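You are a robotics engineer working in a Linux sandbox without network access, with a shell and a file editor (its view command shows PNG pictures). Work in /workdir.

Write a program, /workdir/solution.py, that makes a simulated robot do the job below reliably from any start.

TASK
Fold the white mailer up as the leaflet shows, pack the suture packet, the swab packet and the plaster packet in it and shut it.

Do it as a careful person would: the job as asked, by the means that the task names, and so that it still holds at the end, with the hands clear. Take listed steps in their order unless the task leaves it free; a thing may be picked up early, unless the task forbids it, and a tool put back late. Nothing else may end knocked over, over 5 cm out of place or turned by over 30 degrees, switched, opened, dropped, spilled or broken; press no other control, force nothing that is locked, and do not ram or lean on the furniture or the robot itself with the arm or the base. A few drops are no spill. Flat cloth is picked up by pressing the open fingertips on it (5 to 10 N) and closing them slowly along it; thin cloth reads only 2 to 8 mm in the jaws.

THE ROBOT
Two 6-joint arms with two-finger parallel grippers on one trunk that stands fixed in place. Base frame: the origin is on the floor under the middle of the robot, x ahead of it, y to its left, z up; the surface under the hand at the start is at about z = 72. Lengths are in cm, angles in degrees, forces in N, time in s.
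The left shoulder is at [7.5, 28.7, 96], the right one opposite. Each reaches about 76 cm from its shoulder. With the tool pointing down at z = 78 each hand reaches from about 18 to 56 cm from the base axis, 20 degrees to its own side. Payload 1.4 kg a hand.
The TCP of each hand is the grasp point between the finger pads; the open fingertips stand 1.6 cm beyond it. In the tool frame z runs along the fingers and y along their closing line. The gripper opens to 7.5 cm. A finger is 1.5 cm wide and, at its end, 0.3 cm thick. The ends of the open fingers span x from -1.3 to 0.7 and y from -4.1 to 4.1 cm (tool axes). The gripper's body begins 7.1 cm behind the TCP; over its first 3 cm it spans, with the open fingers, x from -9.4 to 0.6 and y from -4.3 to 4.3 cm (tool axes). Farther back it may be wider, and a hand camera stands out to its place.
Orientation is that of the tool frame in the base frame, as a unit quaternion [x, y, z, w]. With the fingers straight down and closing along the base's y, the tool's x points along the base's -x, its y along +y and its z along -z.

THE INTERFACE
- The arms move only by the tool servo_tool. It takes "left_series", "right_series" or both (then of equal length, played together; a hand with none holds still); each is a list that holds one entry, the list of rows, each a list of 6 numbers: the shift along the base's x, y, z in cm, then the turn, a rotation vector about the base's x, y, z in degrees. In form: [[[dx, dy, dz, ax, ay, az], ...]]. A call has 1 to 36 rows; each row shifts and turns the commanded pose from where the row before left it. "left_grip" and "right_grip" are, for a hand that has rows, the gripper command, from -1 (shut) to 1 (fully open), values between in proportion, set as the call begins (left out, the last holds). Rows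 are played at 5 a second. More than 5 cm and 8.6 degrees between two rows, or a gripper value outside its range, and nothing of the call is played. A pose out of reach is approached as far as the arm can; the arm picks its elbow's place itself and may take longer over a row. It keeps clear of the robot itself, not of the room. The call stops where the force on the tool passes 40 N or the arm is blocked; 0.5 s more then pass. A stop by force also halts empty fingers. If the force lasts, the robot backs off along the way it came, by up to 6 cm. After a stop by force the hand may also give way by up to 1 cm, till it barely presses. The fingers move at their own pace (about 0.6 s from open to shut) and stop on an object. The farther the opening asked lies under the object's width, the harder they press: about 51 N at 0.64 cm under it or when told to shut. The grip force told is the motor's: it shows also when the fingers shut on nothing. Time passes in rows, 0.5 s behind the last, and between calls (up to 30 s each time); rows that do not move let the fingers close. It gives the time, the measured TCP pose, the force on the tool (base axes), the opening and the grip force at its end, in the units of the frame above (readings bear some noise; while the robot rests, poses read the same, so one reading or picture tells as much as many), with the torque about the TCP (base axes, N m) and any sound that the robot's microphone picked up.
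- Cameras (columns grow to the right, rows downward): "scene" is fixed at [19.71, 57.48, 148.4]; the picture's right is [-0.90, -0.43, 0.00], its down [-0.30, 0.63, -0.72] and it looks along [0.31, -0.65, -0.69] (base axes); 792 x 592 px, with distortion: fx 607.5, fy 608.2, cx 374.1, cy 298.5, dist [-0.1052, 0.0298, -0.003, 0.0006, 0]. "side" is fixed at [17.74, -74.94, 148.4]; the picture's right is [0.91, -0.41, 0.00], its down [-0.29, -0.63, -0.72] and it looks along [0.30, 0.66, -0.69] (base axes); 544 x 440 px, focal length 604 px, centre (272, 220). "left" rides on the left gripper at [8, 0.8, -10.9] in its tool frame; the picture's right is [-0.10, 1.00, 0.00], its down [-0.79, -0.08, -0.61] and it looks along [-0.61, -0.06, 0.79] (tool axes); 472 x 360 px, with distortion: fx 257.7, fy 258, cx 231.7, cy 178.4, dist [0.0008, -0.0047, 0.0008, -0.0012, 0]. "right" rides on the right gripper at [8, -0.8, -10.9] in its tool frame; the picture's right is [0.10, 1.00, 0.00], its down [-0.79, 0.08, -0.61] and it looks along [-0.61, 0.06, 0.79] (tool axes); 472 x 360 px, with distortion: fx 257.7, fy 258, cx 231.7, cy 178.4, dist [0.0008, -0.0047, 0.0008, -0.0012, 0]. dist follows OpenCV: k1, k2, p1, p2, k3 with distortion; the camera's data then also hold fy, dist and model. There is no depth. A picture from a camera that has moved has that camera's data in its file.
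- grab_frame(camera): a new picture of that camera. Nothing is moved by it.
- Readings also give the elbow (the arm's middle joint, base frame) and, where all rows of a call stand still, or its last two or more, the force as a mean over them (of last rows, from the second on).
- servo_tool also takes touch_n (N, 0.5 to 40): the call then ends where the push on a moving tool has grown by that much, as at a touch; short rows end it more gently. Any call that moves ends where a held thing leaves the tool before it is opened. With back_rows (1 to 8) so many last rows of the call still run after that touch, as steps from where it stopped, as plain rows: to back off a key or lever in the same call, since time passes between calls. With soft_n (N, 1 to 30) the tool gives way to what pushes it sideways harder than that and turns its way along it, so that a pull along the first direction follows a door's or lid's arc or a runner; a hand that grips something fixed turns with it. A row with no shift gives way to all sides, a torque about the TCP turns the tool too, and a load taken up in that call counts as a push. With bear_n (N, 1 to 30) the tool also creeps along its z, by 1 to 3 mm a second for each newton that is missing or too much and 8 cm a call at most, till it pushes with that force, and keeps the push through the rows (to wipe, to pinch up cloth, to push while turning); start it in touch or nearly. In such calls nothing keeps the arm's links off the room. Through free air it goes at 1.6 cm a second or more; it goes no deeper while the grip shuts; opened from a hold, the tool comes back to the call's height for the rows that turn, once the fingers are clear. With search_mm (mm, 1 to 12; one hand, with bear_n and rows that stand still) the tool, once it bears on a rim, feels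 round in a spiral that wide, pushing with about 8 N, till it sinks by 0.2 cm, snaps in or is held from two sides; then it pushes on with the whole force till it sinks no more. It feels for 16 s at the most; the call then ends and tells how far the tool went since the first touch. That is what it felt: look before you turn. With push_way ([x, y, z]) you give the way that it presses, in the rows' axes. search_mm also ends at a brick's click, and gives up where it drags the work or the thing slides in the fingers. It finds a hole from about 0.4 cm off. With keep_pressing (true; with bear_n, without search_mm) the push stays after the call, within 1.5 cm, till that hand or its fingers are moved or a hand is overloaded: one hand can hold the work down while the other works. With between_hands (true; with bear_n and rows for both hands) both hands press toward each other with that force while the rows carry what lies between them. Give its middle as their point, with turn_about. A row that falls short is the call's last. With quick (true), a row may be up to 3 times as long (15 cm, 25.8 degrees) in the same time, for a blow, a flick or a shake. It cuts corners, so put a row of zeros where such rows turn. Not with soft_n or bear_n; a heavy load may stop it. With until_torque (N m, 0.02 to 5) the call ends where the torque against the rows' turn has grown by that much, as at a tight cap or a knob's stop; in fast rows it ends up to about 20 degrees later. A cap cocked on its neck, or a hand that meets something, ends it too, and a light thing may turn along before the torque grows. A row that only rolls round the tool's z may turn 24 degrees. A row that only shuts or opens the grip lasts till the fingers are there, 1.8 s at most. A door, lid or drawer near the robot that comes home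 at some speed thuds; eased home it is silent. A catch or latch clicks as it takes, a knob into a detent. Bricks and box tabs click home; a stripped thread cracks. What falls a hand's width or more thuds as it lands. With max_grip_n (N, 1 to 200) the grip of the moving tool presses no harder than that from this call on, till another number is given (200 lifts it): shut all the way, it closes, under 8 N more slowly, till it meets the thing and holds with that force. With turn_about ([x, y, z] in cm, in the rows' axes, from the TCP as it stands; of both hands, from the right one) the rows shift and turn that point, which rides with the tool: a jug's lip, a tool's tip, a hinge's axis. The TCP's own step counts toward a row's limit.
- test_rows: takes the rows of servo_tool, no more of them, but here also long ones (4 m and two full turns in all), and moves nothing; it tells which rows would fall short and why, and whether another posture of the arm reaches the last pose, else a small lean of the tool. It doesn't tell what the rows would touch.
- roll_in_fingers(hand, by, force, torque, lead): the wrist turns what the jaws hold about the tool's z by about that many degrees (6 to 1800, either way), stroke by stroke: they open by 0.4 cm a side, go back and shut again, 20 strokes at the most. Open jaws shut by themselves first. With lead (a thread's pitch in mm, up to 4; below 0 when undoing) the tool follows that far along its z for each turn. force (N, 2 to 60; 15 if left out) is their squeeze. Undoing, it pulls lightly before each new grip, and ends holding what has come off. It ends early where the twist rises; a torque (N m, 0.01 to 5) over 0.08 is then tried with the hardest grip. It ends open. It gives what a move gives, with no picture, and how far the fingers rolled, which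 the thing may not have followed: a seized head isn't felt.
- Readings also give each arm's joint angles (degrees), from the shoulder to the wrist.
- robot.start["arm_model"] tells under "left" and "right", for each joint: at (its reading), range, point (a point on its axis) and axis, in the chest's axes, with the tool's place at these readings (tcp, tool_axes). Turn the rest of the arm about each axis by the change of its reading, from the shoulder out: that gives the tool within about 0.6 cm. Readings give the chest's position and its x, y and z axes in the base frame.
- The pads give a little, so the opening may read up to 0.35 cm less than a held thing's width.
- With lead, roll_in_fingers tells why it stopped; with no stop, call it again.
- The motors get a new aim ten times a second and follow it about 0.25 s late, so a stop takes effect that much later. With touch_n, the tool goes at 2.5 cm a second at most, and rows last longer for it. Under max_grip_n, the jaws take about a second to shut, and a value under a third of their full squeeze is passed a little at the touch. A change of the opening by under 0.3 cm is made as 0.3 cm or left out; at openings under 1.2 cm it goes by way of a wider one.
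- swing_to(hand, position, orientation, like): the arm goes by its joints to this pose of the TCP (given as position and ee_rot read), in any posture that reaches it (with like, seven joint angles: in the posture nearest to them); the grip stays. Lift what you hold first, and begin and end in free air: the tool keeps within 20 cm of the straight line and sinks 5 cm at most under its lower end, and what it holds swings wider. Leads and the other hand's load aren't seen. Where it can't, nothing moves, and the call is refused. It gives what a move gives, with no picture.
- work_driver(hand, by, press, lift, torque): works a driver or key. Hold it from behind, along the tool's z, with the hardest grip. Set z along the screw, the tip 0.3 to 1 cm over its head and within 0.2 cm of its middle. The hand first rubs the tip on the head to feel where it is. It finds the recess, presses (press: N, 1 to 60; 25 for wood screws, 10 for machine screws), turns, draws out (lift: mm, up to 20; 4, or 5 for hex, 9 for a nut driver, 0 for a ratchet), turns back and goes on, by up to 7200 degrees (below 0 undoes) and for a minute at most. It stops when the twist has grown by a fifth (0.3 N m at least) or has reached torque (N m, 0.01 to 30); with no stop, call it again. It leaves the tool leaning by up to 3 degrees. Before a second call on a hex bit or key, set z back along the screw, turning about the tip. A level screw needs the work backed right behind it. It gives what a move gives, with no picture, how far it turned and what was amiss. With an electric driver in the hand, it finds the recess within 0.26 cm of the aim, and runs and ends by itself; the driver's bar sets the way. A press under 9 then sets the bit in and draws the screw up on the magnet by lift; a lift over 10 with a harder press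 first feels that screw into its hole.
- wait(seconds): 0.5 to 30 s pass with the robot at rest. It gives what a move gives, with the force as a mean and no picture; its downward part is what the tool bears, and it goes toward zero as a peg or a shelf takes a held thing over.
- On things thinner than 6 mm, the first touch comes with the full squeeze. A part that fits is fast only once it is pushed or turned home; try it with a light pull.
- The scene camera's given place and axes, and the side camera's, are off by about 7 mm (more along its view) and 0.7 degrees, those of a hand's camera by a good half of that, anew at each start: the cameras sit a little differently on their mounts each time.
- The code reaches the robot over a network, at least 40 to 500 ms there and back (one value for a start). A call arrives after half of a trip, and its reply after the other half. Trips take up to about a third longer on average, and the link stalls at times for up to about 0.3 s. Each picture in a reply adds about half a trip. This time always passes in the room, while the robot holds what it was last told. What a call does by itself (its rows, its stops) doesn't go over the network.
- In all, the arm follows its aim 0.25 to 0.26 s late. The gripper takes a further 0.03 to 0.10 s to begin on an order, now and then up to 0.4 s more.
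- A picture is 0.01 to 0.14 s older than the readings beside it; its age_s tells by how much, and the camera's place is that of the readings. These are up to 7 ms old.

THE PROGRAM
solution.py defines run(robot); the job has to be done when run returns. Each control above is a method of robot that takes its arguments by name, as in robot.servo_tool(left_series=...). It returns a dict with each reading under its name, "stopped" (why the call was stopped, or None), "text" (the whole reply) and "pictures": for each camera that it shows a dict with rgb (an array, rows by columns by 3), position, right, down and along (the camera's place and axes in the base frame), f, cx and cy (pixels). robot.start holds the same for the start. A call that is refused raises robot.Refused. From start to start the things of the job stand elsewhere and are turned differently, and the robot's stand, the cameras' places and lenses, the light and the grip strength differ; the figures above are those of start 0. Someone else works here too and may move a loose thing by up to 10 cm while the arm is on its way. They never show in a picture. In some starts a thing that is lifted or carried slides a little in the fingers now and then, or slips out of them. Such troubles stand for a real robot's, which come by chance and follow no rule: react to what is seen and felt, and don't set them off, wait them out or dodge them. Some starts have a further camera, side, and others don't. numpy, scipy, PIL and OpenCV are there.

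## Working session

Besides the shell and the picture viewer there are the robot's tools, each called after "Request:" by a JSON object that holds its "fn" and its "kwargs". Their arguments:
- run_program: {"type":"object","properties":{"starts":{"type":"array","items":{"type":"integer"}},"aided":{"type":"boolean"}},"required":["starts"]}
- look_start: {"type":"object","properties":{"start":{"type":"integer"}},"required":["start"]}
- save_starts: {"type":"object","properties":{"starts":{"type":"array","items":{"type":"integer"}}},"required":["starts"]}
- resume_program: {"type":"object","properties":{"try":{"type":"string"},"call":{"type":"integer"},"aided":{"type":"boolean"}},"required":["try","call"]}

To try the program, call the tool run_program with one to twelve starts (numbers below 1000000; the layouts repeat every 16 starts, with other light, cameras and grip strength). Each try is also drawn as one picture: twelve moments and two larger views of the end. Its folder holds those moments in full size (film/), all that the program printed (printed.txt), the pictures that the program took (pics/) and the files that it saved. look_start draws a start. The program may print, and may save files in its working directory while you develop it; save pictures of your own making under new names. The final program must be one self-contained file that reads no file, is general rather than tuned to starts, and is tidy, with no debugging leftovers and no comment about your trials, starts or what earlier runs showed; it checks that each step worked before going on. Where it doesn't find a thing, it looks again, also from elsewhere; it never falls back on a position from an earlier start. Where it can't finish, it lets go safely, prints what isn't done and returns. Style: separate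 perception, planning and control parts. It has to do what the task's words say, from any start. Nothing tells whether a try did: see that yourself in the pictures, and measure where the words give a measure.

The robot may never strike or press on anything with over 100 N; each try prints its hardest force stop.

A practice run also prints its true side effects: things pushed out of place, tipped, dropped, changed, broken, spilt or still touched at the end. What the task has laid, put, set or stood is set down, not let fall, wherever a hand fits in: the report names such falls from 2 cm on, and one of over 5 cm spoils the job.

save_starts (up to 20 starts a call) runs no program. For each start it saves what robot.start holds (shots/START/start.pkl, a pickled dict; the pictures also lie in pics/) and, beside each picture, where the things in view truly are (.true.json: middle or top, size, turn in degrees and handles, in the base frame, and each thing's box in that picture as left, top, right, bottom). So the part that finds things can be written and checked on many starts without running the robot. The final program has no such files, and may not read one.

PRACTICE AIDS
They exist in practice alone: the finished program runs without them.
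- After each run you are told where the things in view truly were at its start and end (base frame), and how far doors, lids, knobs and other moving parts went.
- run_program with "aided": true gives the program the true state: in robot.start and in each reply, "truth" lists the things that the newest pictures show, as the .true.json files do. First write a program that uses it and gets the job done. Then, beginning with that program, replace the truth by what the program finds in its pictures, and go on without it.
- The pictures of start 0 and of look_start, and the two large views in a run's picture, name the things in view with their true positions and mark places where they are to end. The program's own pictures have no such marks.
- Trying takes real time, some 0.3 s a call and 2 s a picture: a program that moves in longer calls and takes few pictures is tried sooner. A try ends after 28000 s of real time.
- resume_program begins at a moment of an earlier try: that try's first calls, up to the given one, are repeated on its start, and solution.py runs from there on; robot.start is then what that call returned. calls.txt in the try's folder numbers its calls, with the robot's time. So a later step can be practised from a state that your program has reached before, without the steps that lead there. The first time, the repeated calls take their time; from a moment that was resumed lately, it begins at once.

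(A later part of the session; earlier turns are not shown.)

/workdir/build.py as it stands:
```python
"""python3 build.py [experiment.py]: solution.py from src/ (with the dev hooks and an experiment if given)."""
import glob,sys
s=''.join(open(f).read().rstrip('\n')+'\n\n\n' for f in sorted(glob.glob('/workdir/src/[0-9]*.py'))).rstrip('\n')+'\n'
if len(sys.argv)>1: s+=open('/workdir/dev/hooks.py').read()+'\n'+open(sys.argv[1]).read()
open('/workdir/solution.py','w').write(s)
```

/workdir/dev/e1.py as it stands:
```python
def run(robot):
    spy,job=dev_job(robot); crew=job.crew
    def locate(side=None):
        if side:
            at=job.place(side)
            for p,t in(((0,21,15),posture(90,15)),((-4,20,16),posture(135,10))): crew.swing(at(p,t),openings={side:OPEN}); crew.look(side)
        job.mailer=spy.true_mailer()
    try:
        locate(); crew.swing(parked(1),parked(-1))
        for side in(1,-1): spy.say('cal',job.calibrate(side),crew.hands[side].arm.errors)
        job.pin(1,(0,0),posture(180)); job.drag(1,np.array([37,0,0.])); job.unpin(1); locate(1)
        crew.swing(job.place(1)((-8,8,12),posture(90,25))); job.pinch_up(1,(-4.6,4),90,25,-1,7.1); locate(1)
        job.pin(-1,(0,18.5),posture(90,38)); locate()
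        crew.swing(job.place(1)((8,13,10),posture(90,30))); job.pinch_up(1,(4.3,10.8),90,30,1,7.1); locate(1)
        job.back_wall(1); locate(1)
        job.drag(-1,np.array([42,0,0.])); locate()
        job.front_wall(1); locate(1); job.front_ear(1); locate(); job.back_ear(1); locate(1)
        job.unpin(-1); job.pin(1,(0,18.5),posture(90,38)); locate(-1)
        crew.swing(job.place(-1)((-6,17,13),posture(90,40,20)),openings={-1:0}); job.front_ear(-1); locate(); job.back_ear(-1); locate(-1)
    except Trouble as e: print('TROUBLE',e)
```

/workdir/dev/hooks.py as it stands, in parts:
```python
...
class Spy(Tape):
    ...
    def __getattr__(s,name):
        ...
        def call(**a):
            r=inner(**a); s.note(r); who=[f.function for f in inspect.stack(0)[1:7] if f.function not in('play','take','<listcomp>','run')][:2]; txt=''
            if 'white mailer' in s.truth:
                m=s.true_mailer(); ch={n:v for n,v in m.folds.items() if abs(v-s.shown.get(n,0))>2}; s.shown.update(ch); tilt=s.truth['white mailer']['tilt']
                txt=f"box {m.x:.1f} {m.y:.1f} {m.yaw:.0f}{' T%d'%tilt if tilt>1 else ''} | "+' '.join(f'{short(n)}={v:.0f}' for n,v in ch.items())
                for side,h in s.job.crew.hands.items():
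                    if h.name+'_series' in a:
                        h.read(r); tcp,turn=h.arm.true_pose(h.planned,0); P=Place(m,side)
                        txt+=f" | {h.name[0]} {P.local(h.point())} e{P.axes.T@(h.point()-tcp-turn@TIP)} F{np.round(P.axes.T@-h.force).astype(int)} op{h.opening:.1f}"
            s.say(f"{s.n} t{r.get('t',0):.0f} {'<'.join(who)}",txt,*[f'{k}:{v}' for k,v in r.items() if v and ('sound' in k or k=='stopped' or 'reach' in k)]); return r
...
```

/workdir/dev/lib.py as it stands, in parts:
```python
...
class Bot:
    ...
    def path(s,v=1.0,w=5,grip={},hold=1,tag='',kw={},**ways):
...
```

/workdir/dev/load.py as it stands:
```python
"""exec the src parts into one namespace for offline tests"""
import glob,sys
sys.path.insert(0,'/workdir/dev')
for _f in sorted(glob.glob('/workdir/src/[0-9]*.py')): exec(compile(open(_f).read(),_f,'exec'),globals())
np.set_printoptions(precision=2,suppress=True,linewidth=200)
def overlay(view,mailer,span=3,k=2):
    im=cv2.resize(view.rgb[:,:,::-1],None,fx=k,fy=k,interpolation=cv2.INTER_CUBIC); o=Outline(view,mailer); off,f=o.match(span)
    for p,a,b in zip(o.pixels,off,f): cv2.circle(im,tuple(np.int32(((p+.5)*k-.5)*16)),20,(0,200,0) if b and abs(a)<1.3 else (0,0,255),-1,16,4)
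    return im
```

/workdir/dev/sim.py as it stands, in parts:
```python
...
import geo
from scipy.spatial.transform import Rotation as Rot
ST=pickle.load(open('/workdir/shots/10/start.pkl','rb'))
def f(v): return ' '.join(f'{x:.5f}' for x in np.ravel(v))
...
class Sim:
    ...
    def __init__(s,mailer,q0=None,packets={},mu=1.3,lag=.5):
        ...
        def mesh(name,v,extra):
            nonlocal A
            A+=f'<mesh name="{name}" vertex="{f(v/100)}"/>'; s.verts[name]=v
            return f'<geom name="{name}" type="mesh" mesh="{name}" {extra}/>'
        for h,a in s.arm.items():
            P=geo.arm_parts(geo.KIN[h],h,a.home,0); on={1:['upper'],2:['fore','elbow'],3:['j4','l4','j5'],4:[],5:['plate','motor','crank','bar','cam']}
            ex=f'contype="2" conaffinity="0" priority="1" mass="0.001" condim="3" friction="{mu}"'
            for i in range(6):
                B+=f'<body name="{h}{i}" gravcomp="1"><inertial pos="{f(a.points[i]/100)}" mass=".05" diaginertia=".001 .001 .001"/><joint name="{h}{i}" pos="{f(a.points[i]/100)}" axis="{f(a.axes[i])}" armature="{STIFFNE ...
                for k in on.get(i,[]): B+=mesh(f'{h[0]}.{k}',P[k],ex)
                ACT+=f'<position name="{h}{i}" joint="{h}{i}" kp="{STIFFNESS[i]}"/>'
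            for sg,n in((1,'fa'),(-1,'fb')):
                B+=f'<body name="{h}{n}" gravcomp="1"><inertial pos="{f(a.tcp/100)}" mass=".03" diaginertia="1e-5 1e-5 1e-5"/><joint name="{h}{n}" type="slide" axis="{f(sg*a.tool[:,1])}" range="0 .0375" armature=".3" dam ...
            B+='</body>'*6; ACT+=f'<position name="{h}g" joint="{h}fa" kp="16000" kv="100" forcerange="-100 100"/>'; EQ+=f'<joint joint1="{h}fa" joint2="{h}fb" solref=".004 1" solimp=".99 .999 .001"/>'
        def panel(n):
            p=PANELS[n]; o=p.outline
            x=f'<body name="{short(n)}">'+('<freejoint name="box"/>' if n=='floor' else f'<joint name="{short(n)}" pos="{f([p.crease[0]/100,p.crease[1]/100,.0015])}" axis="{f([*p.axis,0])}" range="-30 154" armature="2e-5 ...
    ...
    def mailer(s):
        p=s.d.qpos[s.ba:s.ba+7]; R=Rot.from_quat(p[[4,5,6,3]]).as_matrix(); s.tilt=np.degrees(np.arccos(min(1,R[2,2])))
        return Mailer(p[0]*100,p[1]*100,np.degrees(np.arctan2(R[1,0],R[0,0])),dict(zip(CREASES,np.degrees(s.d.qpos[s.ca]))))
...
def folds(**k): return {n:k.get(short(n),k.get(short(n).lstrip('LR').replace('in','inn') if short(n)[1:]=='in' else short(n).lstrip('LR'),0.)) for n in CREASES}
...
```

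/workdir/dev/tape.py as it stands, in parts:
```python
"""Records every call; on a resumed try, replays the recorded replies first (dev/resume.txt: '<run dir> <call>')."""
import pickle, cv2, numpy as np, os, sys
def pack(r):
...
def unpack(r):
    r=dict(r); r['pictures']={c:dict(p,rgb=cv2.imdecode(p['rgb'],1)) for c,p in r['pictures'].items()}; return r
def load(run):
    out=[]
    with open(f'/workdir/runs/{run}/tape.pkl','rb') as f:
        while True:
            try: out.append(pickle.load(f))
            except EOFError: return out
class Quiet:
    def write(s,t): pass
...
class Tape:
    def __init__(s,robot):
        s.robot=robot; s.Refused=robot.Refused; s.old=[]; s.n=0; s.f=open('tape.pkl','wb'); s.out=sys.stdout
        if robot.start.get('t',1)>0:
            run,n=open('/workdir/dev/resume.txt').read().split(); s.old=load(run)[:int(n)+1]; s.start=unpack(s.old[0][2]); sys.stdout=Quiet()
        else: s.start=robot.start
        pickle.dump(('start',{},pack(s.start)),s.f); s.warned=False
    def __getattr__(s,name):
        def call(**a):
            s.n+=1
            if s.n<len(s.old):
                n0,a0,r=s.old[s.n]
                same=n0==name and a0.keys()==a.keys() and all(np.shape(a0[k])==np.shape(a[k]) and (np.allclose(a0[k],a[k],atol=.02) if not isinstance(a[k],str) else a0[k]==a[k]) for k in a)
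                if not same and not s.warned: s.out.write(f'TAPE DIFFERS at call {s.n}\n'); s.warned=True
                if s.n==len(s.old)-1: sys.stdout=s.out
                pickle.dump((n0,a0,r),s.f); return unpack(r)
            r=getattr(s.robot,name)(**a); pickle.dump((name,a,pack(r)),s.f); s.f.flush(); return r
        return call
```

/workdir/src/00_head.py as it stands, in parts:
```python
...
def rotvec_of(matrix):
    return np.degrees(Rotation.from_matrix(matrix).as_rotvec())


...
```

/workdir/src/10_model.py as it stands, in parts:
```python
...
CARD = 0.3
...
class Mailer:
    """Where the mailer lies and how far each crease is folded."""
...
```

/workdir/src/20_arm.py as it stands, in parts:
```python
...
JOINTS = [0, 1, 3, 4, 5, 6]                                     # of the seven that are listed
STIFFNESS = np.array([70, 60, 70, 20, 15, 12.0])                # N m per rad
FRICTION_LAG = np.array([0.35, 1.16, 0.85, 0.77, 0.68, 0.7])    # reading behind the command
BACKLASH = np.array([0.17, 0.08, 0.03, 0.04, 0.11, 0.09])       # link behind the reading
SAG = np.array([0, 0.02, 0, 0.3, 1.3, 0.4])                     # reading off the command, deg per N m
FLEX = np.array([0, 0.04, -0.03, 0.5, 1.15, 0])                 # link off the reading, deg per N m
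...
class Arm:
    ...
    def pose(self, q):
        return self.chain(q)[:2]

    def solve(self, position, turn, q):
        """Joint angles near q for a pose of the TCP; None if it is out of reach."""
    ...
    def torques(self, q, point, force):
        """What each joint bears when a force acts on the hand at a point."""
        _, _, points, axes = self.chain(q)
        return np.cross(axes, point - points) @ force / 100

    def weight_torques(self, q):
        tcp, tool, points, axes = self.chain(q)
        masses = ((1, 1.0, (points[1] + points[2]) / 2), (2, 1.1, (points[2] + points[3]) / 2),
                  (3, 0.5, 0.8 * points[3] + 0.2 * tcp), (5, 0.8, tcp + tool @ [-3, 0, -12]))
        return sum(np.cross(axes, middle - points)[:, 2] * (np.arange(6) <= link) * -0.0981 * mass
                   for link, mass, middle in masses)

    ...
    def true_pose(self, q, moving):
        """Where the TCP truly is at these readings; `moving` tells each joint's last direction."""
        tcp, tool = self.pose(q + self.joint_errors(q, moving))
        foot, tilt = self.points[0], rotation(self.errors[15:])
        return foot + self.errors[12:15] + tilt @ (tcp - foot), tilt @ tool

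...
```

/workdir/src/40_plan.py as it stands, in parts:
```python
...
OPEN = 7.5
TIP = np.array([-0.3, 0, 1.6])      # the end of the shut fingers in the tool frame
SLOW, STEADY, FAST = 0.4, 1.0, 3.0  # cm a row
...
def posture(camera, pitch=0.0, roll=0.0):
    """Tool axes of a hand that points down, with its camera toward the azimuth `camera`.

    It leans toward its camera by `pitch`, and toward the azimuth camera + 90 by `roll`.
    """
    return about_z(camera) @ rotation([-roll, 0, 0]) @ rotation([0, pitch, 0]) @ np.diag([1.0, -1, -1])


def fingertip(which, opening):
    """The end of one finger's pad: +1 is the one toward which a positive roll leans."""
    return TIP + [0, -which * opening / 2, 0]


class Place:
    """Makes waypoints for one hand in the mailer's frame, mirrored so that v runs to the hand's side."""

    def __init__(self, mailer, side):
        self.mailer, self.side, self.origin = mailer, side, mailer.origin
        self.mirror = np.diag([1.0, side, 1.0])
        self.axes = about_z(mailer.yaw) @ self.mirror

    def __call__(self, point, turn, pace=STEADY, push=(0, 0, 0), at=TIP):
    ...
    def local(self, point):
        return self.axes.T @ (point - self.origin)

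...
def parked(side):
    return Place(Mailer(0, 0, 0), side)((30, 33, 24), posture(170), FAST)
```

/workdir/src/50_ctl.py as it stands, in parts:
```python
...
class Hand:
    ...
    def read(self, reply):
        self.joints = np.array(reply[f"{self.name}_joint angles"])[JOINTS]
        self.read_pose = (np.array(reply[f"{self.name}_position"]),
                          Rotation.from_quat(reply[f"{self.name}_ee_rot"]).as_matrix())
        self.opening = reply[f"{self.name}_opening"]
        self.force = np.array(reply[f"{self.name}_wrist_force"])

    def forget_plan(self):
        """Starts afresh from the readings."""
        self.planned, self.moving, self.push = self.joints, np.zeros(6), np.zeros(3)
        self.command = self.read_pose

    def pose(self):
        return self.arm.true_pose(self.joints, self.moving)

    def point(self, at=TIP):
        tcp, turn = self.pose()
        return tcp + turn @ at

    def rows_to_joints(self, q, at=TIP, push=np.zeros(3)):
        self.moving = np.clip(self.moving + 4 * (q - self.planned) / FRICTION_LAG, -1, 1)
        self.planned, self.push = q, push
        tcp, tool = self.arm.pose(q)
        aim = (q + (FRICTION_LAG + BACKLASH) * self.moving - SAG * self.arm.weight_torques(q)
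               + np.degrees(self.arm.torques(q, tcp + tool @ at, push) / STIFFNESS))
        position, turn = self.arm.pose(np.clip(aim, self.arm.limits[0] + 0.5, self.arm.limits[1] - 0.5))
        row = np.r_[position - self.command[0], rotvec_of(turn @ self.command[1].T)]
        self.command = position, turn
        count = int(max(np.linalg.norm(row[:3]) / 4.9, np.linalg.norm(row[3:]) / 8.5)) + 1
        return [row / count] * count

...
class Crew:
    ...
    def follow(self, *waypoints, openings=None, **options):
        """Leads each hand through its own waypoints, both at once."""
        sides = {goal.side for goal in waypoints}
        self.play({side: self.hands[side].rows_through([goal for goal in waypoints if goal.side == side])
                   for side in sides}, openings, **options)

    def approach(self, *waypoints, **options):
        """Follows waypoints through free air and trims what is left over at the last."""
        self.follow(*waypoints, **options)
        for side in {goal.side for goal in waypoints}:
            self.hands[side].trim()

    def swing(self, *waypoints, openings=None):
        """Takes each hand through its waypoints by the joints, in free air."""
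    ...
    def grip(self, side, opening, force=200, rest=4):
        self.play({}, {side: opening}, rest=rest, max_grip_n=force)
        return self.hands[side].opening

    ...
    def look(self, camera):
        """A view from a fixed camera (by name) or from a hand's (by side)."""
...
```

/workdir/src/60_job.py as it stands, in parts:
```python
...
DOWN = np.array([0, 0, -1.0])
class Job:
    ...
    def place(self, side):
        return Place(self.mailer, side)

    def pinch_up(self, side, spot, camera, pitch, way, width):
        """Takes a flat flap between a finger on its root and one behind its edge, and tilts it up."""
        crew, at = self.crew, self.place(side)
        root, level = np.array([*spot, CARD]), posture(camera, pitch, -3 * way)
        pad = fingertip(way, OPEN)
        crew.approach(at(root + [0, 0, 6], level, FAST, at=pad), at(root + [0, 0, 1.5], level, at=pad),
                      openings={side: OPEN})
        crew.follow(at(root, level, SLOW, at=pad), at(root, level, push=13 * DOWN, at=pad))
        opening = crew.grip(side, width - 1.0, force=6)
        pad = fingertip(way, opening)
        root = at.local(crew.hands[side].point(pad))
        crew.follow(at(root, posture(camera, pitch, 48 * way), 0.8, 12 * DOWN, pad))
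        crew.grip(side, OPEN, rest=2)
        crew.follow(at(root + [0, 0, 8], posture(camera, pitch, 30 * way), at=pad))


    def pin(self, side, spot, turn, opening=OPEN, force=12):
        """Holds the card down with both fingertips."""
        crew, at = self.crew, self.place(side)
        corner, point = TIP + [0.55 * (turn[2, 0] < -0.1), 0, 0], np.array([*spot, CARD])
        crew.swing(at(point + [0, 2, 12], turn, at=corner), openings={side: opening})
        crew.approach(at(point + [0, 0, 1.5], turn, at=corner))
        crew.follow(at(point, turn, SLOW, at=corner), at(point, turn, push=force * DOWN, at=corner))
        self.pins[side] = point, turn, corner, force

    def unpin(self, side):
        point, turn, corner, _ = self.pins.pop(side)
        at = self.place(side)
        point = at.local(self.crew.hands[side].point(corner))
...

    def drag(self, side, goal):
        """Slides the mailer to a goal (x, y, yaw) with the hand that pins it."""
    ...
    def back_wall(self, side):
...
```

```bash
cd /workdir && python3 - <<'E'
p='dev/tape.py'; s=open(p).read()
s=s.replace("s.warned=False\n","s.warned=False; s.sum={}\n")
s=s.replace("""                if s.n==len(s.old)-1:""","""                if n0!=name: raise RuntimeError(f'tape has {n0} at call {s.n}, not {name}')
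                for i,b in enumerate((a0,a)):
                    for k in b:
                        if k.endswith('series'):
                            p,R=s.sum.get((k,i),(0,Rot.identity()))
                            for row in np.array(b[k][0]): p=p+row[:3]; R=Rot.from_rotvec(row[3:],degrees=True)*R
                            s.sum[k,i]=p,R
                if s.n==len(s.old)-1:""")
s=s.replace("""            r=getattr(s.robot,name)(**a)""","""            for k in a:
                if (k,0) in s.sum and (k,1) in s.sum:
                    (p0,R0),(p1,R1)=s.sum.pop((k,0)),s.sum.pop((k,1)); row=np.array(a[k][0][0])
                    a[k][0][0]=np.r_[row[:3]+p1-p0,(Rot.from_rotvec(row[3:],degrees=True)*R1*R0.inv()).as_rotvec(degrees=True)].tolist()
            r=getattr(s.robot,name)(**a)""")
s=s.replace("import pickle,","from scipy.spatial.transform import Rotation as Rot\nimport pickle,")
open(p,'w').write(s)
p='src/20_arm.py'; s=open(p).read()
s=s.replace("STIFFNESS = np.array([70, 60, 70, 20, 15, 12.0])                # N m per rad","STIFFNESS = np.array([75, 80, 72, 13, 11, 9.0])                 # N m per rad")
open(p,'w').write(s)
p='src/50_ctl.py'; s=open(p).read()
s=s.replace("""        aim = (q + (FRICTION_LAG + BACKLASH) * self.moving - SAG * self.arm.weight_torques(q)
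               + np.degrees(self.arm.torques(q, tcp + tool @ at, push) / STIFFNESS))
""","""        self.load = self.arm.torques(q, tcp + tool @ at, push)
        aim = (q + (FRICTION_LAG + BACKLASH) * self.moving - SAG * self.arm.weight_torques(q)
               + (np.degrees(1 / STIFFNESS) + FLEX) * self.load)
""")
s=s.replace("""self.planned, self.moving, self.push = self.joints, np.zeros(6), np.zeros(3)""","""self.planned, self.moving, self.push, self.load = self.joints, np.zeros(6), np.zeros(3), np.zeros(6)""")
s=s.replace("return self.arm.true_pose(self.joints, self.moving)","return self.arm.true_pose(self.joints - FLEX * self.load, self.moving)")
open(p,'w').write(s)
p='dev/hooks.py'; s=open(p).read()
s=s.replace(""" F{np.round(""",""" r{P.axes.T@rotvec_of(h.pose()[1]@turn.T)*side} F{np.round(""")
open(p,'w').write(s)
p='src/40_plan.py'; s=open(p).read()
i=s.index('def fingertip'); j=s.index('class Place')
s=s[:i]+'''def lowest(turn):
    """The point of the shut fingers' end that meets a level surface first."""
    return TIP + [np.clip(-3 * turn[2, 0], -0.5, 0.5), 0, 0]


def fingertip(turn, which, opening):
    """The same for one open finger's pad: +1 is the one toward which a positive roll leans."""
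    return lowest(turn) + [0, -which * opening / 2, 0]


'''+s[j:]
open(p,'w').write(s)
p='src/60_job.py'; s=open(p).read()
i=s.index('    def pinch_up'); j=s.index('    def pin(')
s=s[:i]+'''    def pinch_up(self, side, spot, camera, pitch, way, width, tilt=48):
        """Takes a flat flap between a finger on its root and one behind its edge, and tilts it up."""
        crew, at, push = self.crew, self.place(side), 11 * DOWN
        root, level = np.array([*spot, CARD]), posture(camera, pitch, -2.7 * way)
        pad = fingertip(level, way, OPEN)
        crew.approach(at(root + [0, 0, 6], level, FAST, at=pad), at(root + [0, 0, 1.5], level, at=pad),
                      openings={side: OPEN})
        crew.follow(at(root, level, SLOW, at=pad), at(root, level, push=push, at=pad))
        root, pad = at.local(crew.hands[side].point(pad)) * [1, 1, 0] + [0, 0, CARD], fingertip(level, way, width)
        crew.follow(at(root, level, 0.05, push, pad), at(root, posture(camera, pitch, 6 * way), 0.13, push, pad),
                    openings={side: 0}, max_grip_n=7)
        pad = fingertip(level, way, crew.hands[side].opening)
        crew.follow(at(root, posture(camera, pitch, tilt * way), 0.8, push, pad))
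        crew.grip(side, crew.hands[side].opening + 0.8, rest=2)
        tilted = posture(camera, pitch, tilt * way)
        crew.follow(at(root, tilted, at=pad), at(root - 2 * tilted[:, 2], tilted, at=pad),
                    at(root + [0, 0, 8], posture(camera, pitch, 20 * way), FAST, at=pad))

'''+s[j:]
s=s.replace("corner, point = TIP + [0.55 * (turn[2, 0] < -0.1), 0, 0],","corner, point = lowest(turn),").replace("opening=OPEN, force=12","opening=OPEN, force=10")
open(p,'w').write(s)
p='dev/e1.py'; s=open(p).read()
s=s.replace("""        job.back_wall(1); locate(1)
        job.drag(-1,np.array([42,0,0.])); locate()
""","""        if job.mailer.folds['back wall']<8: return
        job.back_wall(1); locate(1); job.unpin(-1); crew.swing(parked(-1))
        job.pin(1,(-1.5,0),posture(180,20)); job.drag(1,np.array([43,0,0.])); job.unpin(1); locate(1); job.pin(-1,(0,18.5),posture(90,38)); locate()
        if job.mailer.folds['front wall']<8: return
""")
open(p,'w').write(s)
E
sed -i 's/FRICTION_LAG\[i\])\*lag/FRICTION_LAG[i])*lag/' dev/sim.py; python3 build.py dev/e1.py; echo "021_start3 41" > dev/resume.txt; python3 -c "
import sys; sys.path.insert(0,'dev')
from load import *
print(posture(90,30)[2,0], lowest(posture(90,30)), posture(90,30)@lowest(posture(90,30)), posture(90,30)@TIP)"
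```

```text
-0.49999999999999994 [0.2 0.  1.6] [-0.   -0.63 -1.49] [-0.   -1.06 -1.24]
```

Request:
{"fn": "resume_program", "kwargs": {"try": "runs/021_start3", "call": 41, "aided": true}}

```text
start 3: the program ran to its end; ended at 179 s after 24 calls; force stops 0; side effects: kit box right inner is still touched; picture: runs/022_start3/film.png
truly, at the start (base frame, cm): white mailer middle [35.3, 5.6, 72.1], turned -92.0 degrees; suture packet middle [37.5, 37.2, 72.8], turned 17.0 degrees; white mailer inside top [35.7, 5.6, 72.3], turned -92.0 degrees; swab packet middle [58.9, 28.5, 72.8], turned -123.0 degrees; plaster packet middle [42.7, -40.2, 72.8], turned -45.0 degrees; suture hank middle [33.8, 58.1, 75.7], turned -90.0 degrees; suture hank middle [33.8, 55.1, 75.7], turned -90.0 degrees; suture hank middle [33.8, 61.1, 75.7], turned -90.0 degrees; suture hank middle [33.8, 52.1, 75.7], turned -90.0 degrees; suture hank middle [33.8, 49.1, 75.7], turned -90.0 degrees; suture hank middle [33.8, 46.1, 75.7], turned -90.0 degrees; hank block middle [33.8, 53.5, 73.4], turned -90.0 degrees; white mailer right front ear middle [26.6, -5.5, 72.1], turned to -0.0 degrees (shut 90.0, open 0.0); domed lid middle [48.3, 55.0, 75.5], turned -90.0 degrees; white mailer right outer wall middle [34.9, -6.9, 72.1], turned to -0.0 degrees (shut 90.0, open 0.0); white mailer right wall top middle [34.8, -10.4, 72.1], turned to 0.0 degrees (shut 90.0, open 0.0)
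truly, at the end (base frame, cm): white mailer middle [35.8, 1.5, 72.2], turned -90.0 degrees; suture packet middle [37.5, 37.2, 72.8], turned 17.0 degrees; white mailer inside top [36.2, 1.5, 72.3], turned -90.0 degrees; swab packet middle [58.9, 28.5, 72.8], turned -123.0 degrees; plaster packet middle [42.7, -40.2, 72.8], turned -45.0 degrees; white mailer right inner wall middle [35.9, -17.9, 72.1], turned to 0.2 degrees (shut 90.0, open 0.0); white mailer right wall top middle [35.9, -14.5, 72.1], turned to -0.2 degrees (shut 90.0, open 0.0); white mailer right outer wall middle [35.9, -11.0, 72.1], turned to -0.0 degrees (shut 90.0, open 0.0); white mailer right front ear middle [27.4, -9.9, 72.4], turned to 0.0 degrees (shut 90.0, open 0.0); white mailer right back ear middle [44.3, -9.8, 72.2], turned to 0.0 degrees (shut 90.0, open 0.0); white mailer left inner wall middle [35.7, 20.9, 72.2], turned to 0.0 degrees (shut 90.0, open 0.0); white mailer left wall top middle [35.7, 17.5, 72.2], turned to 0.1 degrees (shut 90.0, open 0.0); white mailer right lid wing middle [52.8, -9.0, 72.2], turned to -0.0 degrees (shut 90.0, open 0.0); white mailer left outer wall middle [35.7, 14.0, 72.2], turned to -0.0 degrees (shut 90.0, open 0.0); white mailer left front ear middle [27.3, 12.8, 72.4], turned to 0.0 degrees (shut 90.0, open 0.0); white mailer front wall middle [27.3, 1.4, 72.4], turned to 3.9 degrees (shut 90.0, open 0.0)
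truly, parts that move: white mailer right front ear turns from 90 (shut) to 0 (open) degrees: -0 at the start, -0 to -0 on the way, 0 at the end; white mailer right outer wall turns from 90 (shut) to 0 (open) degrees: -0 at the start, -0 to -0 on the way, -0 at the end; white mailer right wall top turns from 90 (shut) to 0 (open) degrees: 0 at the start, -0.2 to 0 on the way, -0.2 at the end; white mailer left inner wall turns from 90 (shut) to 0 (open) degrees: 0 at the start, 0 to 0 on the way, 0 at the end; white mailer left wall top turns from 90 (shut) to 0 (open) degrees: 0 at the start, 0 to 0.1 on the way, 0.1 at the end; white mailer left front ear turns from 90 (shut) to 0 (open) degrees: -0 at the start, -0 to -0 on the way, 0 at the end; white mailer left outer wall turns from 90 (shut) to 0 (open) degrees: -0 at the start, -0 to -0 on the way, -0 at the end; white mailer right inner wall turns from 90 (shut) to 0 (open) degrees: 0 at the start, 0 to 0.2 on the way, 0.2 at the end
TAPE DIFFERS at call 34
```

```bash
cd /workdir && awk '$1>41' runs/022_start3/log.txt | grep -v "look<\|<locate" | cut -c1-200
```

```text
cal 7 [ 0.   0.4 -0.2  0.4 -1.4 -3.8 -0.4  0.5 -0.3  0.2  0.2 -0.1  0.   0.  -0.7 -0.1 -1.4 -0. ]
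cal 7 [-0.2  0.5  0.  -2.8 -0.8  2.3 -0.1  0.3 -0.3 -0.3  0.4 -0.  -1.4 -0.3 -0.2  0.4 -1.1 -0.2]
42 t119 follow<approach box 36.0 1.5 0 |  | l [-8.6  3.8  1.7] e[-0.2  0.2 -0.2] r[ 0.5  0.5 -0.2] F[-1 -1 -1] op7.5
43 t122 follow<pinch_up box 36.0 1.5 0 |  | l [-8.5  3.7  0.2] e[-0.2  0.1 -0.1] r[0.1 0.  0.2] F[  1  -2 -15] op7.5
44 t127 follow<pinch_up box 35.9 1.5 0 | front=10 | l [-8.2  3.7  0.8] e[-0.1  0.1 -0.1] r[0.6 0.1 0.4] F[  3  -1 -11] op7.1
45 t130 follow<pinch_up box 35.7 1.4 0 | front=4 | l [-6.   3.8  2. ] e[ 0.7  0.  -1. ] r[-0.6 -2.4 -0.9] F[ 3  0 -8] op3.0
46 t132 grip<pinch_up box 35.7 1.4 0 |  | l [-6.3  3.8  2.3] e[ 0.4  0.  -0.8] r[-0.7 -1.  -0.7] F[ 4 -1 -8] op3.8
47 t135 follow<pinch_up box 35.7 1.4 0 |  | l [-7.9  3.6  9.9] e[-0.1 -0.2  0.2] r[-0.7  0.5  0.1] F[-3  2  1] op3.8
52 t145 swing<pin box 35.7 1.4 0 |  | r [-0.1 20.1 12.3] e[-0.1 -0.  -0.3] r[-0.   0.4  0.1] F[ 1  0 -2] op7.5
53 t149 follow<approach box 35.7 1.4 0 |  | r [-0.3 18.1  2.1] e[-0.3 -0.  -0. ] r[-0.3  0.6  0.2] F[ 0 -1 -2] op7.5
54 t151 follow<pin box 35.7 1.4 0 |  | r [-0.1 17.9  0.9] e[-0.1 -0.2  0.3] r[-0.7  0.   0.1] F[  1  -3 -15] op7.5
55 t154 swing<<module> box 35.7 1.4 0 |  | l [ 7.9 12.9  9.9] e[-0.1 -0.1  0. ] r[-0.  -0.2  0. ] F[5 0 0] op7.5
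56 t156 follow<approach box 35.7 1.4 0 |  | l [ 8.  10.4  1.8] e[-0.1 -0.  -0.1] r[ 0.1  0.1 -0.1] F[ 0  0 -2] op7.5
57 t159 follow<pinch_up box 35.7 1.4 0 |  | l [ 8.  10.2  0.5] e[-0.1 -0.2  0.1] r[-0.3 -0.2 -0.3] F[  2  -2 -17] op7.5
58 t164 follow<pinch_up box 35.8 1.5 0 | back=6 Lbe=8 | l [ 7.9 10.1  1. ] e[ 0.3 -0.1  0.1] r[-0.2 -0.4 -0.2] F[ -3  -1 -10] op6.5
59 t169 follow<pinch_up box 35.8 1.5 0 | back=0 Lbe=0 | l [ 4.8 10.8  1.1] e[-1.3  0.7 -1.8] r[ 1.7  3.2 -0.5] F[-3  1 -5] op1.2
60 t170 grip<pinch_up box 35.8 1.5 0 |  | l [ 5.  11.   1.3] e[-1.1  0.8 -1.5] r[2.1 2.  0. ] F[-2  0 -7] op1.9
61 t173 follow<pinch_up box 35.8 1.5 0 |  | l [ 7.5 10.   9.7] e[ 0.4 -0.2  0.1] r[-0.4 -0.9  0. ] F[ 4 -1  0] op2.0
```

```bash
cd /workdir && cat > tmp/k1.py <<'E'
import sys; sys.path.insert(0,'/workdir/dev')
from sim import *
arm=Arm(ST,1); q0=np.array(ST['left_joint angles'])[JOINTS]
def ik(w):
    q=q0
    for t in (0,):
        q=arm.solve(w.point-w.turn@w.at,w.turn,np.array([30,30,100,50,90,-40.]))
    return None if q is None else q.round().astype(int)
for x in (36,41):
  at=Place(Mailer(x,0,0),1)
  for name,spot,way in(('front',(-4.6,7),-1),('front',(-4.6,3),-1),('front',(-4.6,-4),-1),('front',(-4.6,-8),-1),('back',(4.3,10.8),1),('back',(4.3,-10.8),1)):
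    print(x,name,spot,[ (t,ik(at((*spot,.3),posture(90,0,t*way),at=fingertip(posture(90),way,7)))) for t in (0,25,35,48)])
E
python3 tmp/k1.py | sed 's/array//g'
```

```text
36 front (-4.6, 7) [(0, ([ 51,  38, 115,  28,  90, -39])), (25, ([ 42,  51,  89,  58,  74, -51])), (35, ([ 39,  60,  76,  72,  69, -56])), (48, None)]
36 front (-4.6, 3) [(0, ([ 55,  43, 105,  32,  90, -35])), (25, ([ 46,  56,  79,  62,  72, -47])), (35, ([ 43,  66,  64,  77,  67, -52])), (48, None)]
36 front (-4.6, -4) [(0, ([ 60,  53,  85,  42,  90, -30])), (25, ([ 52,  69,  54,  73,  71, -41])), (35, None), (48, None)]
36 front (-4.6, -8) [(0, ([ 63,  60,  70,  50,  90, -27])), (25, None), (35, None), (48, None)]
36 back (4.3, 10.8) [(0, ([ 32,  54,  83,  43,  90, -58])), (25, ([ 38,  39, 114,   7, 105, -55])), (35, ([ 41,  38, 123,  -8, 112, -54])), (48, ([ 45,  40, 132, -30, 122, -56]))]
36 back (4.3, -10.8) [(0, None), (25, ([ 56,  74,  42,  49, 111, -36])), (35, ([ 59,  68,  59,  34, 120, -36])), (48, ([ 63,  65,  72,  17, 131, -38]))]
41 front (-4.6, 7) [(0, ([ 45,  43, 105,  33,  90, -45])), (25, ([ 38,  59,  73,  67,  75, -55])), (35, ([ 36,  70,  55,  84,  71, -60])), (48, None)]
41 front (-4.6, 3) [(0, ([ 49,  48,  95,  37,  90, -41])), (25, ([ 42,  65,  62,  73,  74, -51])), (35, None), (48, None)]
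41 front (-4.6, -4) [(0, ([ 55,  58,  74,  48,  90, -35])), (25, None), (35, None), (48, None)]
41 front (-4.6, -8) [(0, ([ 57,  67,  57,  56,  90, -33])), (25, None), (35, None), (48, None)]
41 back (4.3, 10.8) [(0, ([ 29,  63,  64,  53,  90, -61])), (25, ([ 34,  45, 102,  12, 104, -59])), (35, ([ 36,  43, 112,  -5, 110, -59])), (48, ([ 40,  43, 123, -27, 118, -61]))]
41 back (4.3, -10.8) [(0, None), (25, None), (35, ([ 55,  77,  41,  40, 118, -41])), (48, ([ 58,  70,  61,  18, 129, -43]))]
```

```bash
cd /workdir && python3 - <<'E'
p='src/60_job.py'; s=open(p).read()
i=s.index('    def pinch_up'); j=s.index('    def pin(')
s=s[:i]+'''    def pinch_up(self, side, spot, camera, way, width, tilt=48, pitch=0):
        """Takes a flat flap between a finger on its root and one behind its edge, and tilts it up."""
        crew, at, push = self.crew, self.place(side), 11 * DOWN
        root, level = np.array([*spot, CARD]), posture(camera, 0, -2.7 * way)
        pad, tilted = fingertip(level, way, OPEN), posture(camera, pitch, tilt * way)
        crew.swing(at(root + [0, 0, 8], level, at=pad), openings={side: OPEN})
        crew.approach(at(root + [0, 0, 1.5], level, at=pad))
        crew.follow(at(root, level, SLOW, at=pad), at(root, level, push=push, at=pad))
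        root, pad = at.local(crew.hands[side].point(pad)) * [1, 1, 0] + [0, 0, CARD], fingertip(level, way, width)
        crew.follow(at(root, level, 0.05, push, pad), at(root, posture(camera, 0, 1 * way), 0.13, push, pad),
                    openings={side: 0}, max_grip_n=8)
        for a in (8,16,24,32): #DEV
            crew.follow(at(root, posture(camera, 0, a * way), 1.0, push, pad)); self.crew.look(side) #DEV
        crew.follow(at(root, tilted, 1.0, push, pad))
        crew.grip(side, crew.hands[side].opening + 0.8, rest=2)
        crew.follow(at(root, tilted, at=pad), at(root - 2 * tilted[:, 2], tilted, at=pad),
                    at(root + [0, 0, 8], posture(camera, pitch, 20 * way), FAST, at=pad))

'''+s[j:]
open(p,'w').write(s)
p='dev/e1.py'; s=open(p).read()
s=s.replace("job.pinch_up(1,(-4.6,4),90,25,-1,7.1)","job.pinch_up(1,(-4.6,6.5),90,-1,7.0,45,20)").replace("job.pinch_up(1,(4.3,10.8),90,30,1,7.1)","job.pinch_up(1,(4.3,10.8),90,1,6.9)")
open(p,'w').write(s)
E
python3 build.py dev/e1.py
```

```text
(no output)
```

Request:
{"fn": "resume_program", "kwargs": {"try": "runs/021_start3", "call": 41, "aided": true}}

```text
start 3: the program ran to its end; ended at 193 s after 42 calls; force stops 0; side effects: kit box right inner is still touched; picture: runs/023_start3/film.png
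truly, at the start (base frame, cm): white mailer middle [35.3, 5.6, 72.1], turned -92.0 degrees; suture packet middle [37.5, 37.2, 72.8], turned 17.0 degrees; white mailer inside top [35.7, 5.6, 72.3], turned -92.0 degrees; swab packet middle [58.9, 28.5, 72.8], turned -123.0 degrees; plaster packet middle [42.7, -40.2, 72.8], turned -45.0 degrees; suture hank middle [33.8, 58.1, 75.7], turned -90.0 degrees; suture hank middle [33.8, 55.1, 75.7], turned -90.0 degrees; suture hank middle [33.8, 61.1, 75.7], turned -90.0 degrees; suture hank middle [33.8, 52.1, 75.7], turned -90.0 degrees; suture hank middle [33.8, 49.1, 75.7], turned -90.0 degrees; suture hank middle [33.8, 46.1, 75.7], turned -90.0 degrees; hank block middle [33.8, 53.5, 73.4], turned -90.0 degrees; white mailer right front ear middle [26.6, -5.5, 72.1], turned to -0.0 degrees (shut 90.0, open 0.0); domed lid middle [48.3, 55.0, 75.5], turned -90.0 degrees; white mailer right outer wall middle [34.9, -6.9, 72.1], turned to -0.0 degrees (shut 90.0, open 0.0); white mailer right wall top middle [34.8, -10.4, 72.1], turned to 0.0 degrees (shut 90.0, open 0.0)
truly, at the end (base frame, cm): white mailer middle [35.6, 1.8, 72.2], turned -90.0 degrees; suture packet middle [37.5, 37.2, 72.8], turned 17.0 degrees; white mailer inside top [36.0, 1.8, 72.3], turned -90.0 degrees; swab packet middle [58.9, 28.5, 72.8], turned -123.0 degrees; plaster packet middle [42.7, -40.2, 72.8], turned -45.0 degrees; white mailer right inner wall middle [35.6, -17.7, 72.1], turned to 0.2 degrees (shut 90.0, open 0.0); white mailer right wall top middle [35.6, -14.2, 72.1], turned to -0.2 degrees (shut 90.0, open 0.0); white mailer right outer wall middle [35.6, -10.7, 72.2], turned to -0.0 degrees (shut 90.0, open 0.0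); white mailer right back ear middle [44.0, -9.6, 72.2], turned to 0.0 degrees (shut 90.0, open 0.0); white mailer right front ear middle [27.2, -9.6, 72.3], turned to 0.0 degrees (shut 90.0, open 0.0); white mailer left inner wall middle [35.5, 21.2, 72.2], turned to 0.1 degrees (shut 90.0, open 0.0); white mailer left wall top middle [35.5, 17.7, 72.2], turned to 0.3 degrees (shut 90.0, open 0.0); white mailer right lid wing middle [52.5, -8.7, 72.2], turned to -0.0 degrees (shut 90.0, open 0.0); white mailer left outer wall middle [35.5, 14.3, 72.2], turned to -0.0 degrees (shut 90.0, open 0.0); white mailer left front ear middle [27.1, 13.1, 72.3], turned to 0.0 degrees (shut 90.0, open 0.0); white mailer back wall middle [44.1, 1.8, 72.2], turned to 0.4 degrees (shut 90.0, open 0.0)
truly, parts that move: white mailer right front ear turns from 90 (shut) to 0 (open) degrees: -0 at the start, -0 to -0 on the way, 0 at the end; white mailer right outer wall turns from 90 (shut) to 0 (open) degrees: -0 at the start, -0 to -0 on the way, -0 at the end; white mailer right wall top turns from 90 (shut) to 0 (open) degrees: 0 at the start, -0.2 to 0 on the way, -0.2 at the end; white mailer left front ear turns from 90 (shut) to 0 (open) degrees: 0 at the start, 0 to 0 on the way, 0 at the end; white mailer left outer wall turns from 90 (shut) to 0 (open) degrees: 0 at the start, 0 to 0 on the way, -0 at the end; white mailer front wall turns from 90 (shut) to 0 (open) degrees: 0 at the start, 0 to 12.6 on the way, 2.6 at the end; white mailer left wall top turns from 90 (shut) to 0 (open) degrees: -0 at the start, -0 to 0.3 on the way, 0.3 at the end; white mailer left inner wall turns from 90 (shut) to 0 (open) degrees: -0 at the start, -0 to 0.1 on the way, 0.1 at the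 end
TAPE DIFFERS at call 34
```

```bash
cd /workdir && cat > dev/lg.sh <<'E'
#!/bin/bash
# lg.sh first [last] : log of the newest run
d=${RUN:-$(ls -td /workdir/runs/*/ | head -1)}
awk -v a=${1:-0} -v b=${2:-9999} '($1>=a && $1<=b) || $1 !~ /^[0-9]/' $d/log.txt | grep -v "look<\|swing<locate\|swing<calib\|^cal " | sed 's/follow<//; s/ \+/ /g; s/\[ /[/g; s/ \]/]/g; s/| |/|/' | cut -c1-260
E
chmod +x dev/lg.sh; dev/lg.sh 42
```

```text
42 t118 swing<pinch_up box 36.0 1.5 0 | l [-8.5 6.5 8.] e[-0.1 0.1 -0.] r[0.5 0.5 -0.1] F[2 -4 1] op7.5
43 t120 approach box 36.0 1.5 0 | l [-8.5 6.6 1.7] e[-0.1 0.1 0.] r[0.1 0.2 0.1] F[-1 0 -1] op7.5
44 t123 pinch_up box 36.0 1.5 0 | l [-8.5 6.8 -0.1] e[-0.2 0.3 -0.2] r[0.7 -0. 0.1] F[0 0 -13] op7.5
45 t127 pinch_up box 35.9 1.4 0 | front=5 | l [-8.2 6.9 0.2] e[-0. 0.1 -0.2] r[0.4 0. 0.1] F[2 -1 -12] op7.0
46 t128 pinch_up box 35.9 1.4 0 | front=13 | l [-8.3 7. 0.6] e[-0.1 0.1 -0.1] r[0.7 0.1 0.1] F[4 -1 -10] op6.9
48 t131 pinch_up box 35.9 1.4 0 | front=3 | l [-7.9 6.9 1.] e[0.1 -0. -0.3] r[0. 0.3 -0.3] F[1 0 -9] op5.3
50 t133 pinch_up box 35.3 1.4 1 | l [-6.6 6.8 0.7] e[0.6 -0.2 -1.] r[-0.7 -1.1 -0.7] F[3 -2 -3] op1.7
52 t135 pinch_up box 35.1 1.4 1 | l [-6.4 6.7 0.5] e[0.3 -0.3 -1.6] r[-1.4 -1.1 -1.2] F[5 -2 -5] op0.0
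54 t138 pinch_up box 35.4 1.7 1 | l [-5.9 6.7 0.9] e[0.6 -0. -1.9] r[-0.5 -2.7 -1.5] F[4 0 -5] op0.0
55 t139 grip<pinch_up box 35.4 1.7 1 | l [-6.3 6.7 1.2] e[0.3 0. -1.6] r[-0.6 -1.5 -1.5] F[4 -1 -5] op0.8
56 t142 pinch_up box 35.4 1.7 1 | l [-7.4 6.6 9.5] e[-0. -0.1 0.] r[-0.4 0.4 0.] F[-4 0 0] op0.8
61 t153 swing<pin box 35.4 1.7 1 | r [-0.1 20.2 12.3] e[-0. 0.1 -0.2] r[-0. 0.4 0.1] F[0 0 -2] op7.5
62 t156 approach box 35.4 1.7 1 | r [-0.2 18. 2.1] e[-0.2 -0.1 -0.] r[-0.3 0.6 0.2] F[-1 0 -2] op7.5
63 t158 pin box 35.4 1.7 1 | r [-0.3 17.9 0.9] e[-0.3 -0.2 0.3] r[-0.7 0.2 0.2] F[2 -1 -16] op7.5
64 t161 swing<<module> box 35.4 1.7 1 | l [8. 12.9 9.9] e[0. -0.1 0.] r[-0.3 -0.3 -0.] F[3 0 0] op7.5
65 t163 swing<pinch_up box 35.4 1.7 1 | l [7.9 10.6 8.3] e[-0.2 -0.1 0.2] r[0.1 -0. -0.3] F[4 -3 0] op7.5
66 t166 approach box 35.4 1.7 1 | l [8. 10.7 1.7] e[0. -0.1 0.1] r[0. -0.2 -0.1] F[0 0 -3] op7.5
67 t168 pinch_up box 35.4 1.7 1 | l [8. 10.9 0.1] e[0. 0.1 -0.1] r[0.6 -0.4 0.2] F[2 0 -13] op7.5
68 t172 pinch_up box 35.4 1.7 0 | back=3 Lbe=4 | l [7.8 10.9 0.2] e[0.2 -0.1 -0.1] r[-0.2 -0.3 0.1] F[-3 1 -9] op6.8
69 t174 pinch_up box 35.4 1.7 0 | back=9 Lbe=11 | l [7.8 10.9 0.6] e[0.3 -0.1 -0.1] r[-0.3 -0.4 0.] F[-4 2 -9] op6.8
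71 t176 pinch_up box 35.4 1.7 0 | back=0 Lbe=0 | l [7.2 10.9 0.8] e[-0.2 -0.1 -0.4] r[-0.6 0.2 0.4] F[-2 1 -5] op4.7
73 t178 pinch_up box 35.6 1.7 0 | l [6. 11. 0.5] e[-1.1 0. -1.2] r[-0.6 2.2 0.1] F[-2 2 -4] op1.5
75 t180 pinch_up box 35.6 1.8 0 | l [5.5 11.1 0.3] e[-1.3 0.2 -1.8] r[-0.8 3.1 -0.2] F[-3 2 -3] op0.0
77 t183 pinch_up box 35.6 1.8 0 | l [4.8 11.4 0.5] e[-1.4 0.5 -2.4] r[-0.4 4.7 -0.8] F[-2 1 -6] op0.0
78 t184 grip<pinch_up box 35.6 1.8 0 | l [5. 11.3 0.8] e[-1.2 0.4 -2.1] r[-0.3 3.7 -0.6] F[-2 1 -6] op0.8
79 t187 pinch_up box 35.6 1.8 0 | l [7.3 10.9 9.4] e[0.2 0. -0.1] r[0.1 -0.5 0.3] F[4 -2 0] op0.8
```

```bash
cd /workdir && ls runs/023_start3/pics | grep png | tr '\n' ' '; cat runs/015_start10/printed.txt | cut -c1-170; python3 - <<'E'
import sys; sys.path.insert(0,'dev')
import tape,cv2,numpy as np
T=tape.load('023_start3')
ims=[tape.unpack(T[n][2])['pictures']['left']['rgb'][100:300,110:370,::-1] for n in (47,49,70,72)]
cv2.imwrite('tmp/m.png',np.hstack([cv2.resize(i,None,fx=1.5,fy=1.5,interpolation=cv2.INTER_CUBIC) for i in ims]))
E
```

```text
065_left.png 067_left.png 069_left.png 072_left.png 078_left.png 080_left.png 093_left.png 095_left.png 097_left.png 099_left.png 105_left.png 108_left.png calib right 146 [-0.17 -0.05  0.48] [-1.42 -0.65 -0.29]
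calib right 105 [-0.23  0.03  0.33] [-1.6  -0.71 -0.5 ]
#6 above r tip=[  0.39 -15.48   1.26] F=[-0.5, 0.0, 1.7] op=7.51/0.0  box [39.2, -7.0, 72.1] -89.0 t0 
#7 down r tip=[  0.19 -15.63   0.45] F=[0.2, 2.8, 22.7] op=7.44/0.1  box [39.2, -7.0, 72.1] -89.0 t0 
#9 shut r tip=[  0.14 -15.94   0.4 ] F=[1.3, 1.9, 21.6] op=6.36/4.7  box [39.1, -7.4, 72.2] -89.0 t0 
#11 tilt2 r tip=[  0.14 -16.27   0.41] F=[0.0, -2.6, 15.8] op=6.18/11.7 RinnerW=5 box [39.1, -7.4, 72.1] -89.0 t0 
#12 tilt6 r tip=[  0.12 -16.25   0.39] F=[-0.3, -2.3, 14.7] op=6.18/11.5 RinnerW=9 box [39.1, -7.4, 72.2] -89.0 t0 
#13 tilt10 r tip=[  0.09 -16.23   0.35] F=[-1.3, -1.1, 17.5] op=6.14/9.9 RinnerW=13 Rwall_top=1 box [39.1, -7.4, 72.2] -89.0 t0 
#14 tilt15 r tip=[  0.08 -16.2    0.34] F=[-0.2, -1.8, 18.5] op=6.14/9.6 RinnerW=17 Rwall_top=2 box [39.1, -7.4, 72.2] -89.0 t0 
#15 tilt20 r tip=[  0.04 -16.18   0.34] F=[-0.5, -0.5, 17.3] op=6.1/8.1 RinnerW=22 Rwall_top=2 box [39.1, -7.4, 72.2] -89.0 t0 
#17 tilt30 r tip=[ -0.08 -16.2    0.22] F=[0.1, -1.0, 16.4] op=5.77/6.8 RinnerW=33 Rwall_top=1 box [39.1, -7.3, 72.2] -89.0 t0 
#18 tilt40 r tip=[ -0.17 -16.25   0.15] F=[-0.1, 0.4, 15.6] op=5.77/6.5 RinnerW=43 Rwall_top=1 box [39.1, -7.3, 72.2] -89.0 t0 
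#19 tilt50 r tip=[ -0.27 -16.28   0.15] F=[-0.5, 0.6, 13.7] op=5.77/6.2 RinnerW=52 Rwall_top=2 box [39.1, -7.3, 72.2] -89.0 t0 
#21 open r tip=[ -0.25 -16.77   0.75] F=[1.5, 0.4, 15.4] op=7.36/0.0 RinnerW=23 box [39.1, -7.3, 72.1] -89.0 t0 
#22 up r tip=[ -0.17 -15.79   7.85] F=[-0.4, -0.2, -2.4] op=7.47/0.1 RinnerW=23 box [38.8, -7.0, 72.2] -90.0 t0 
#23 wait r tip=[ -0.06 -15.78   7.96] F=[0.8, 0.5, -2.2] op=7.47/0.0 RinnerW=23 box [38.8, -7.0, 72.2] -90.0 t0 
```

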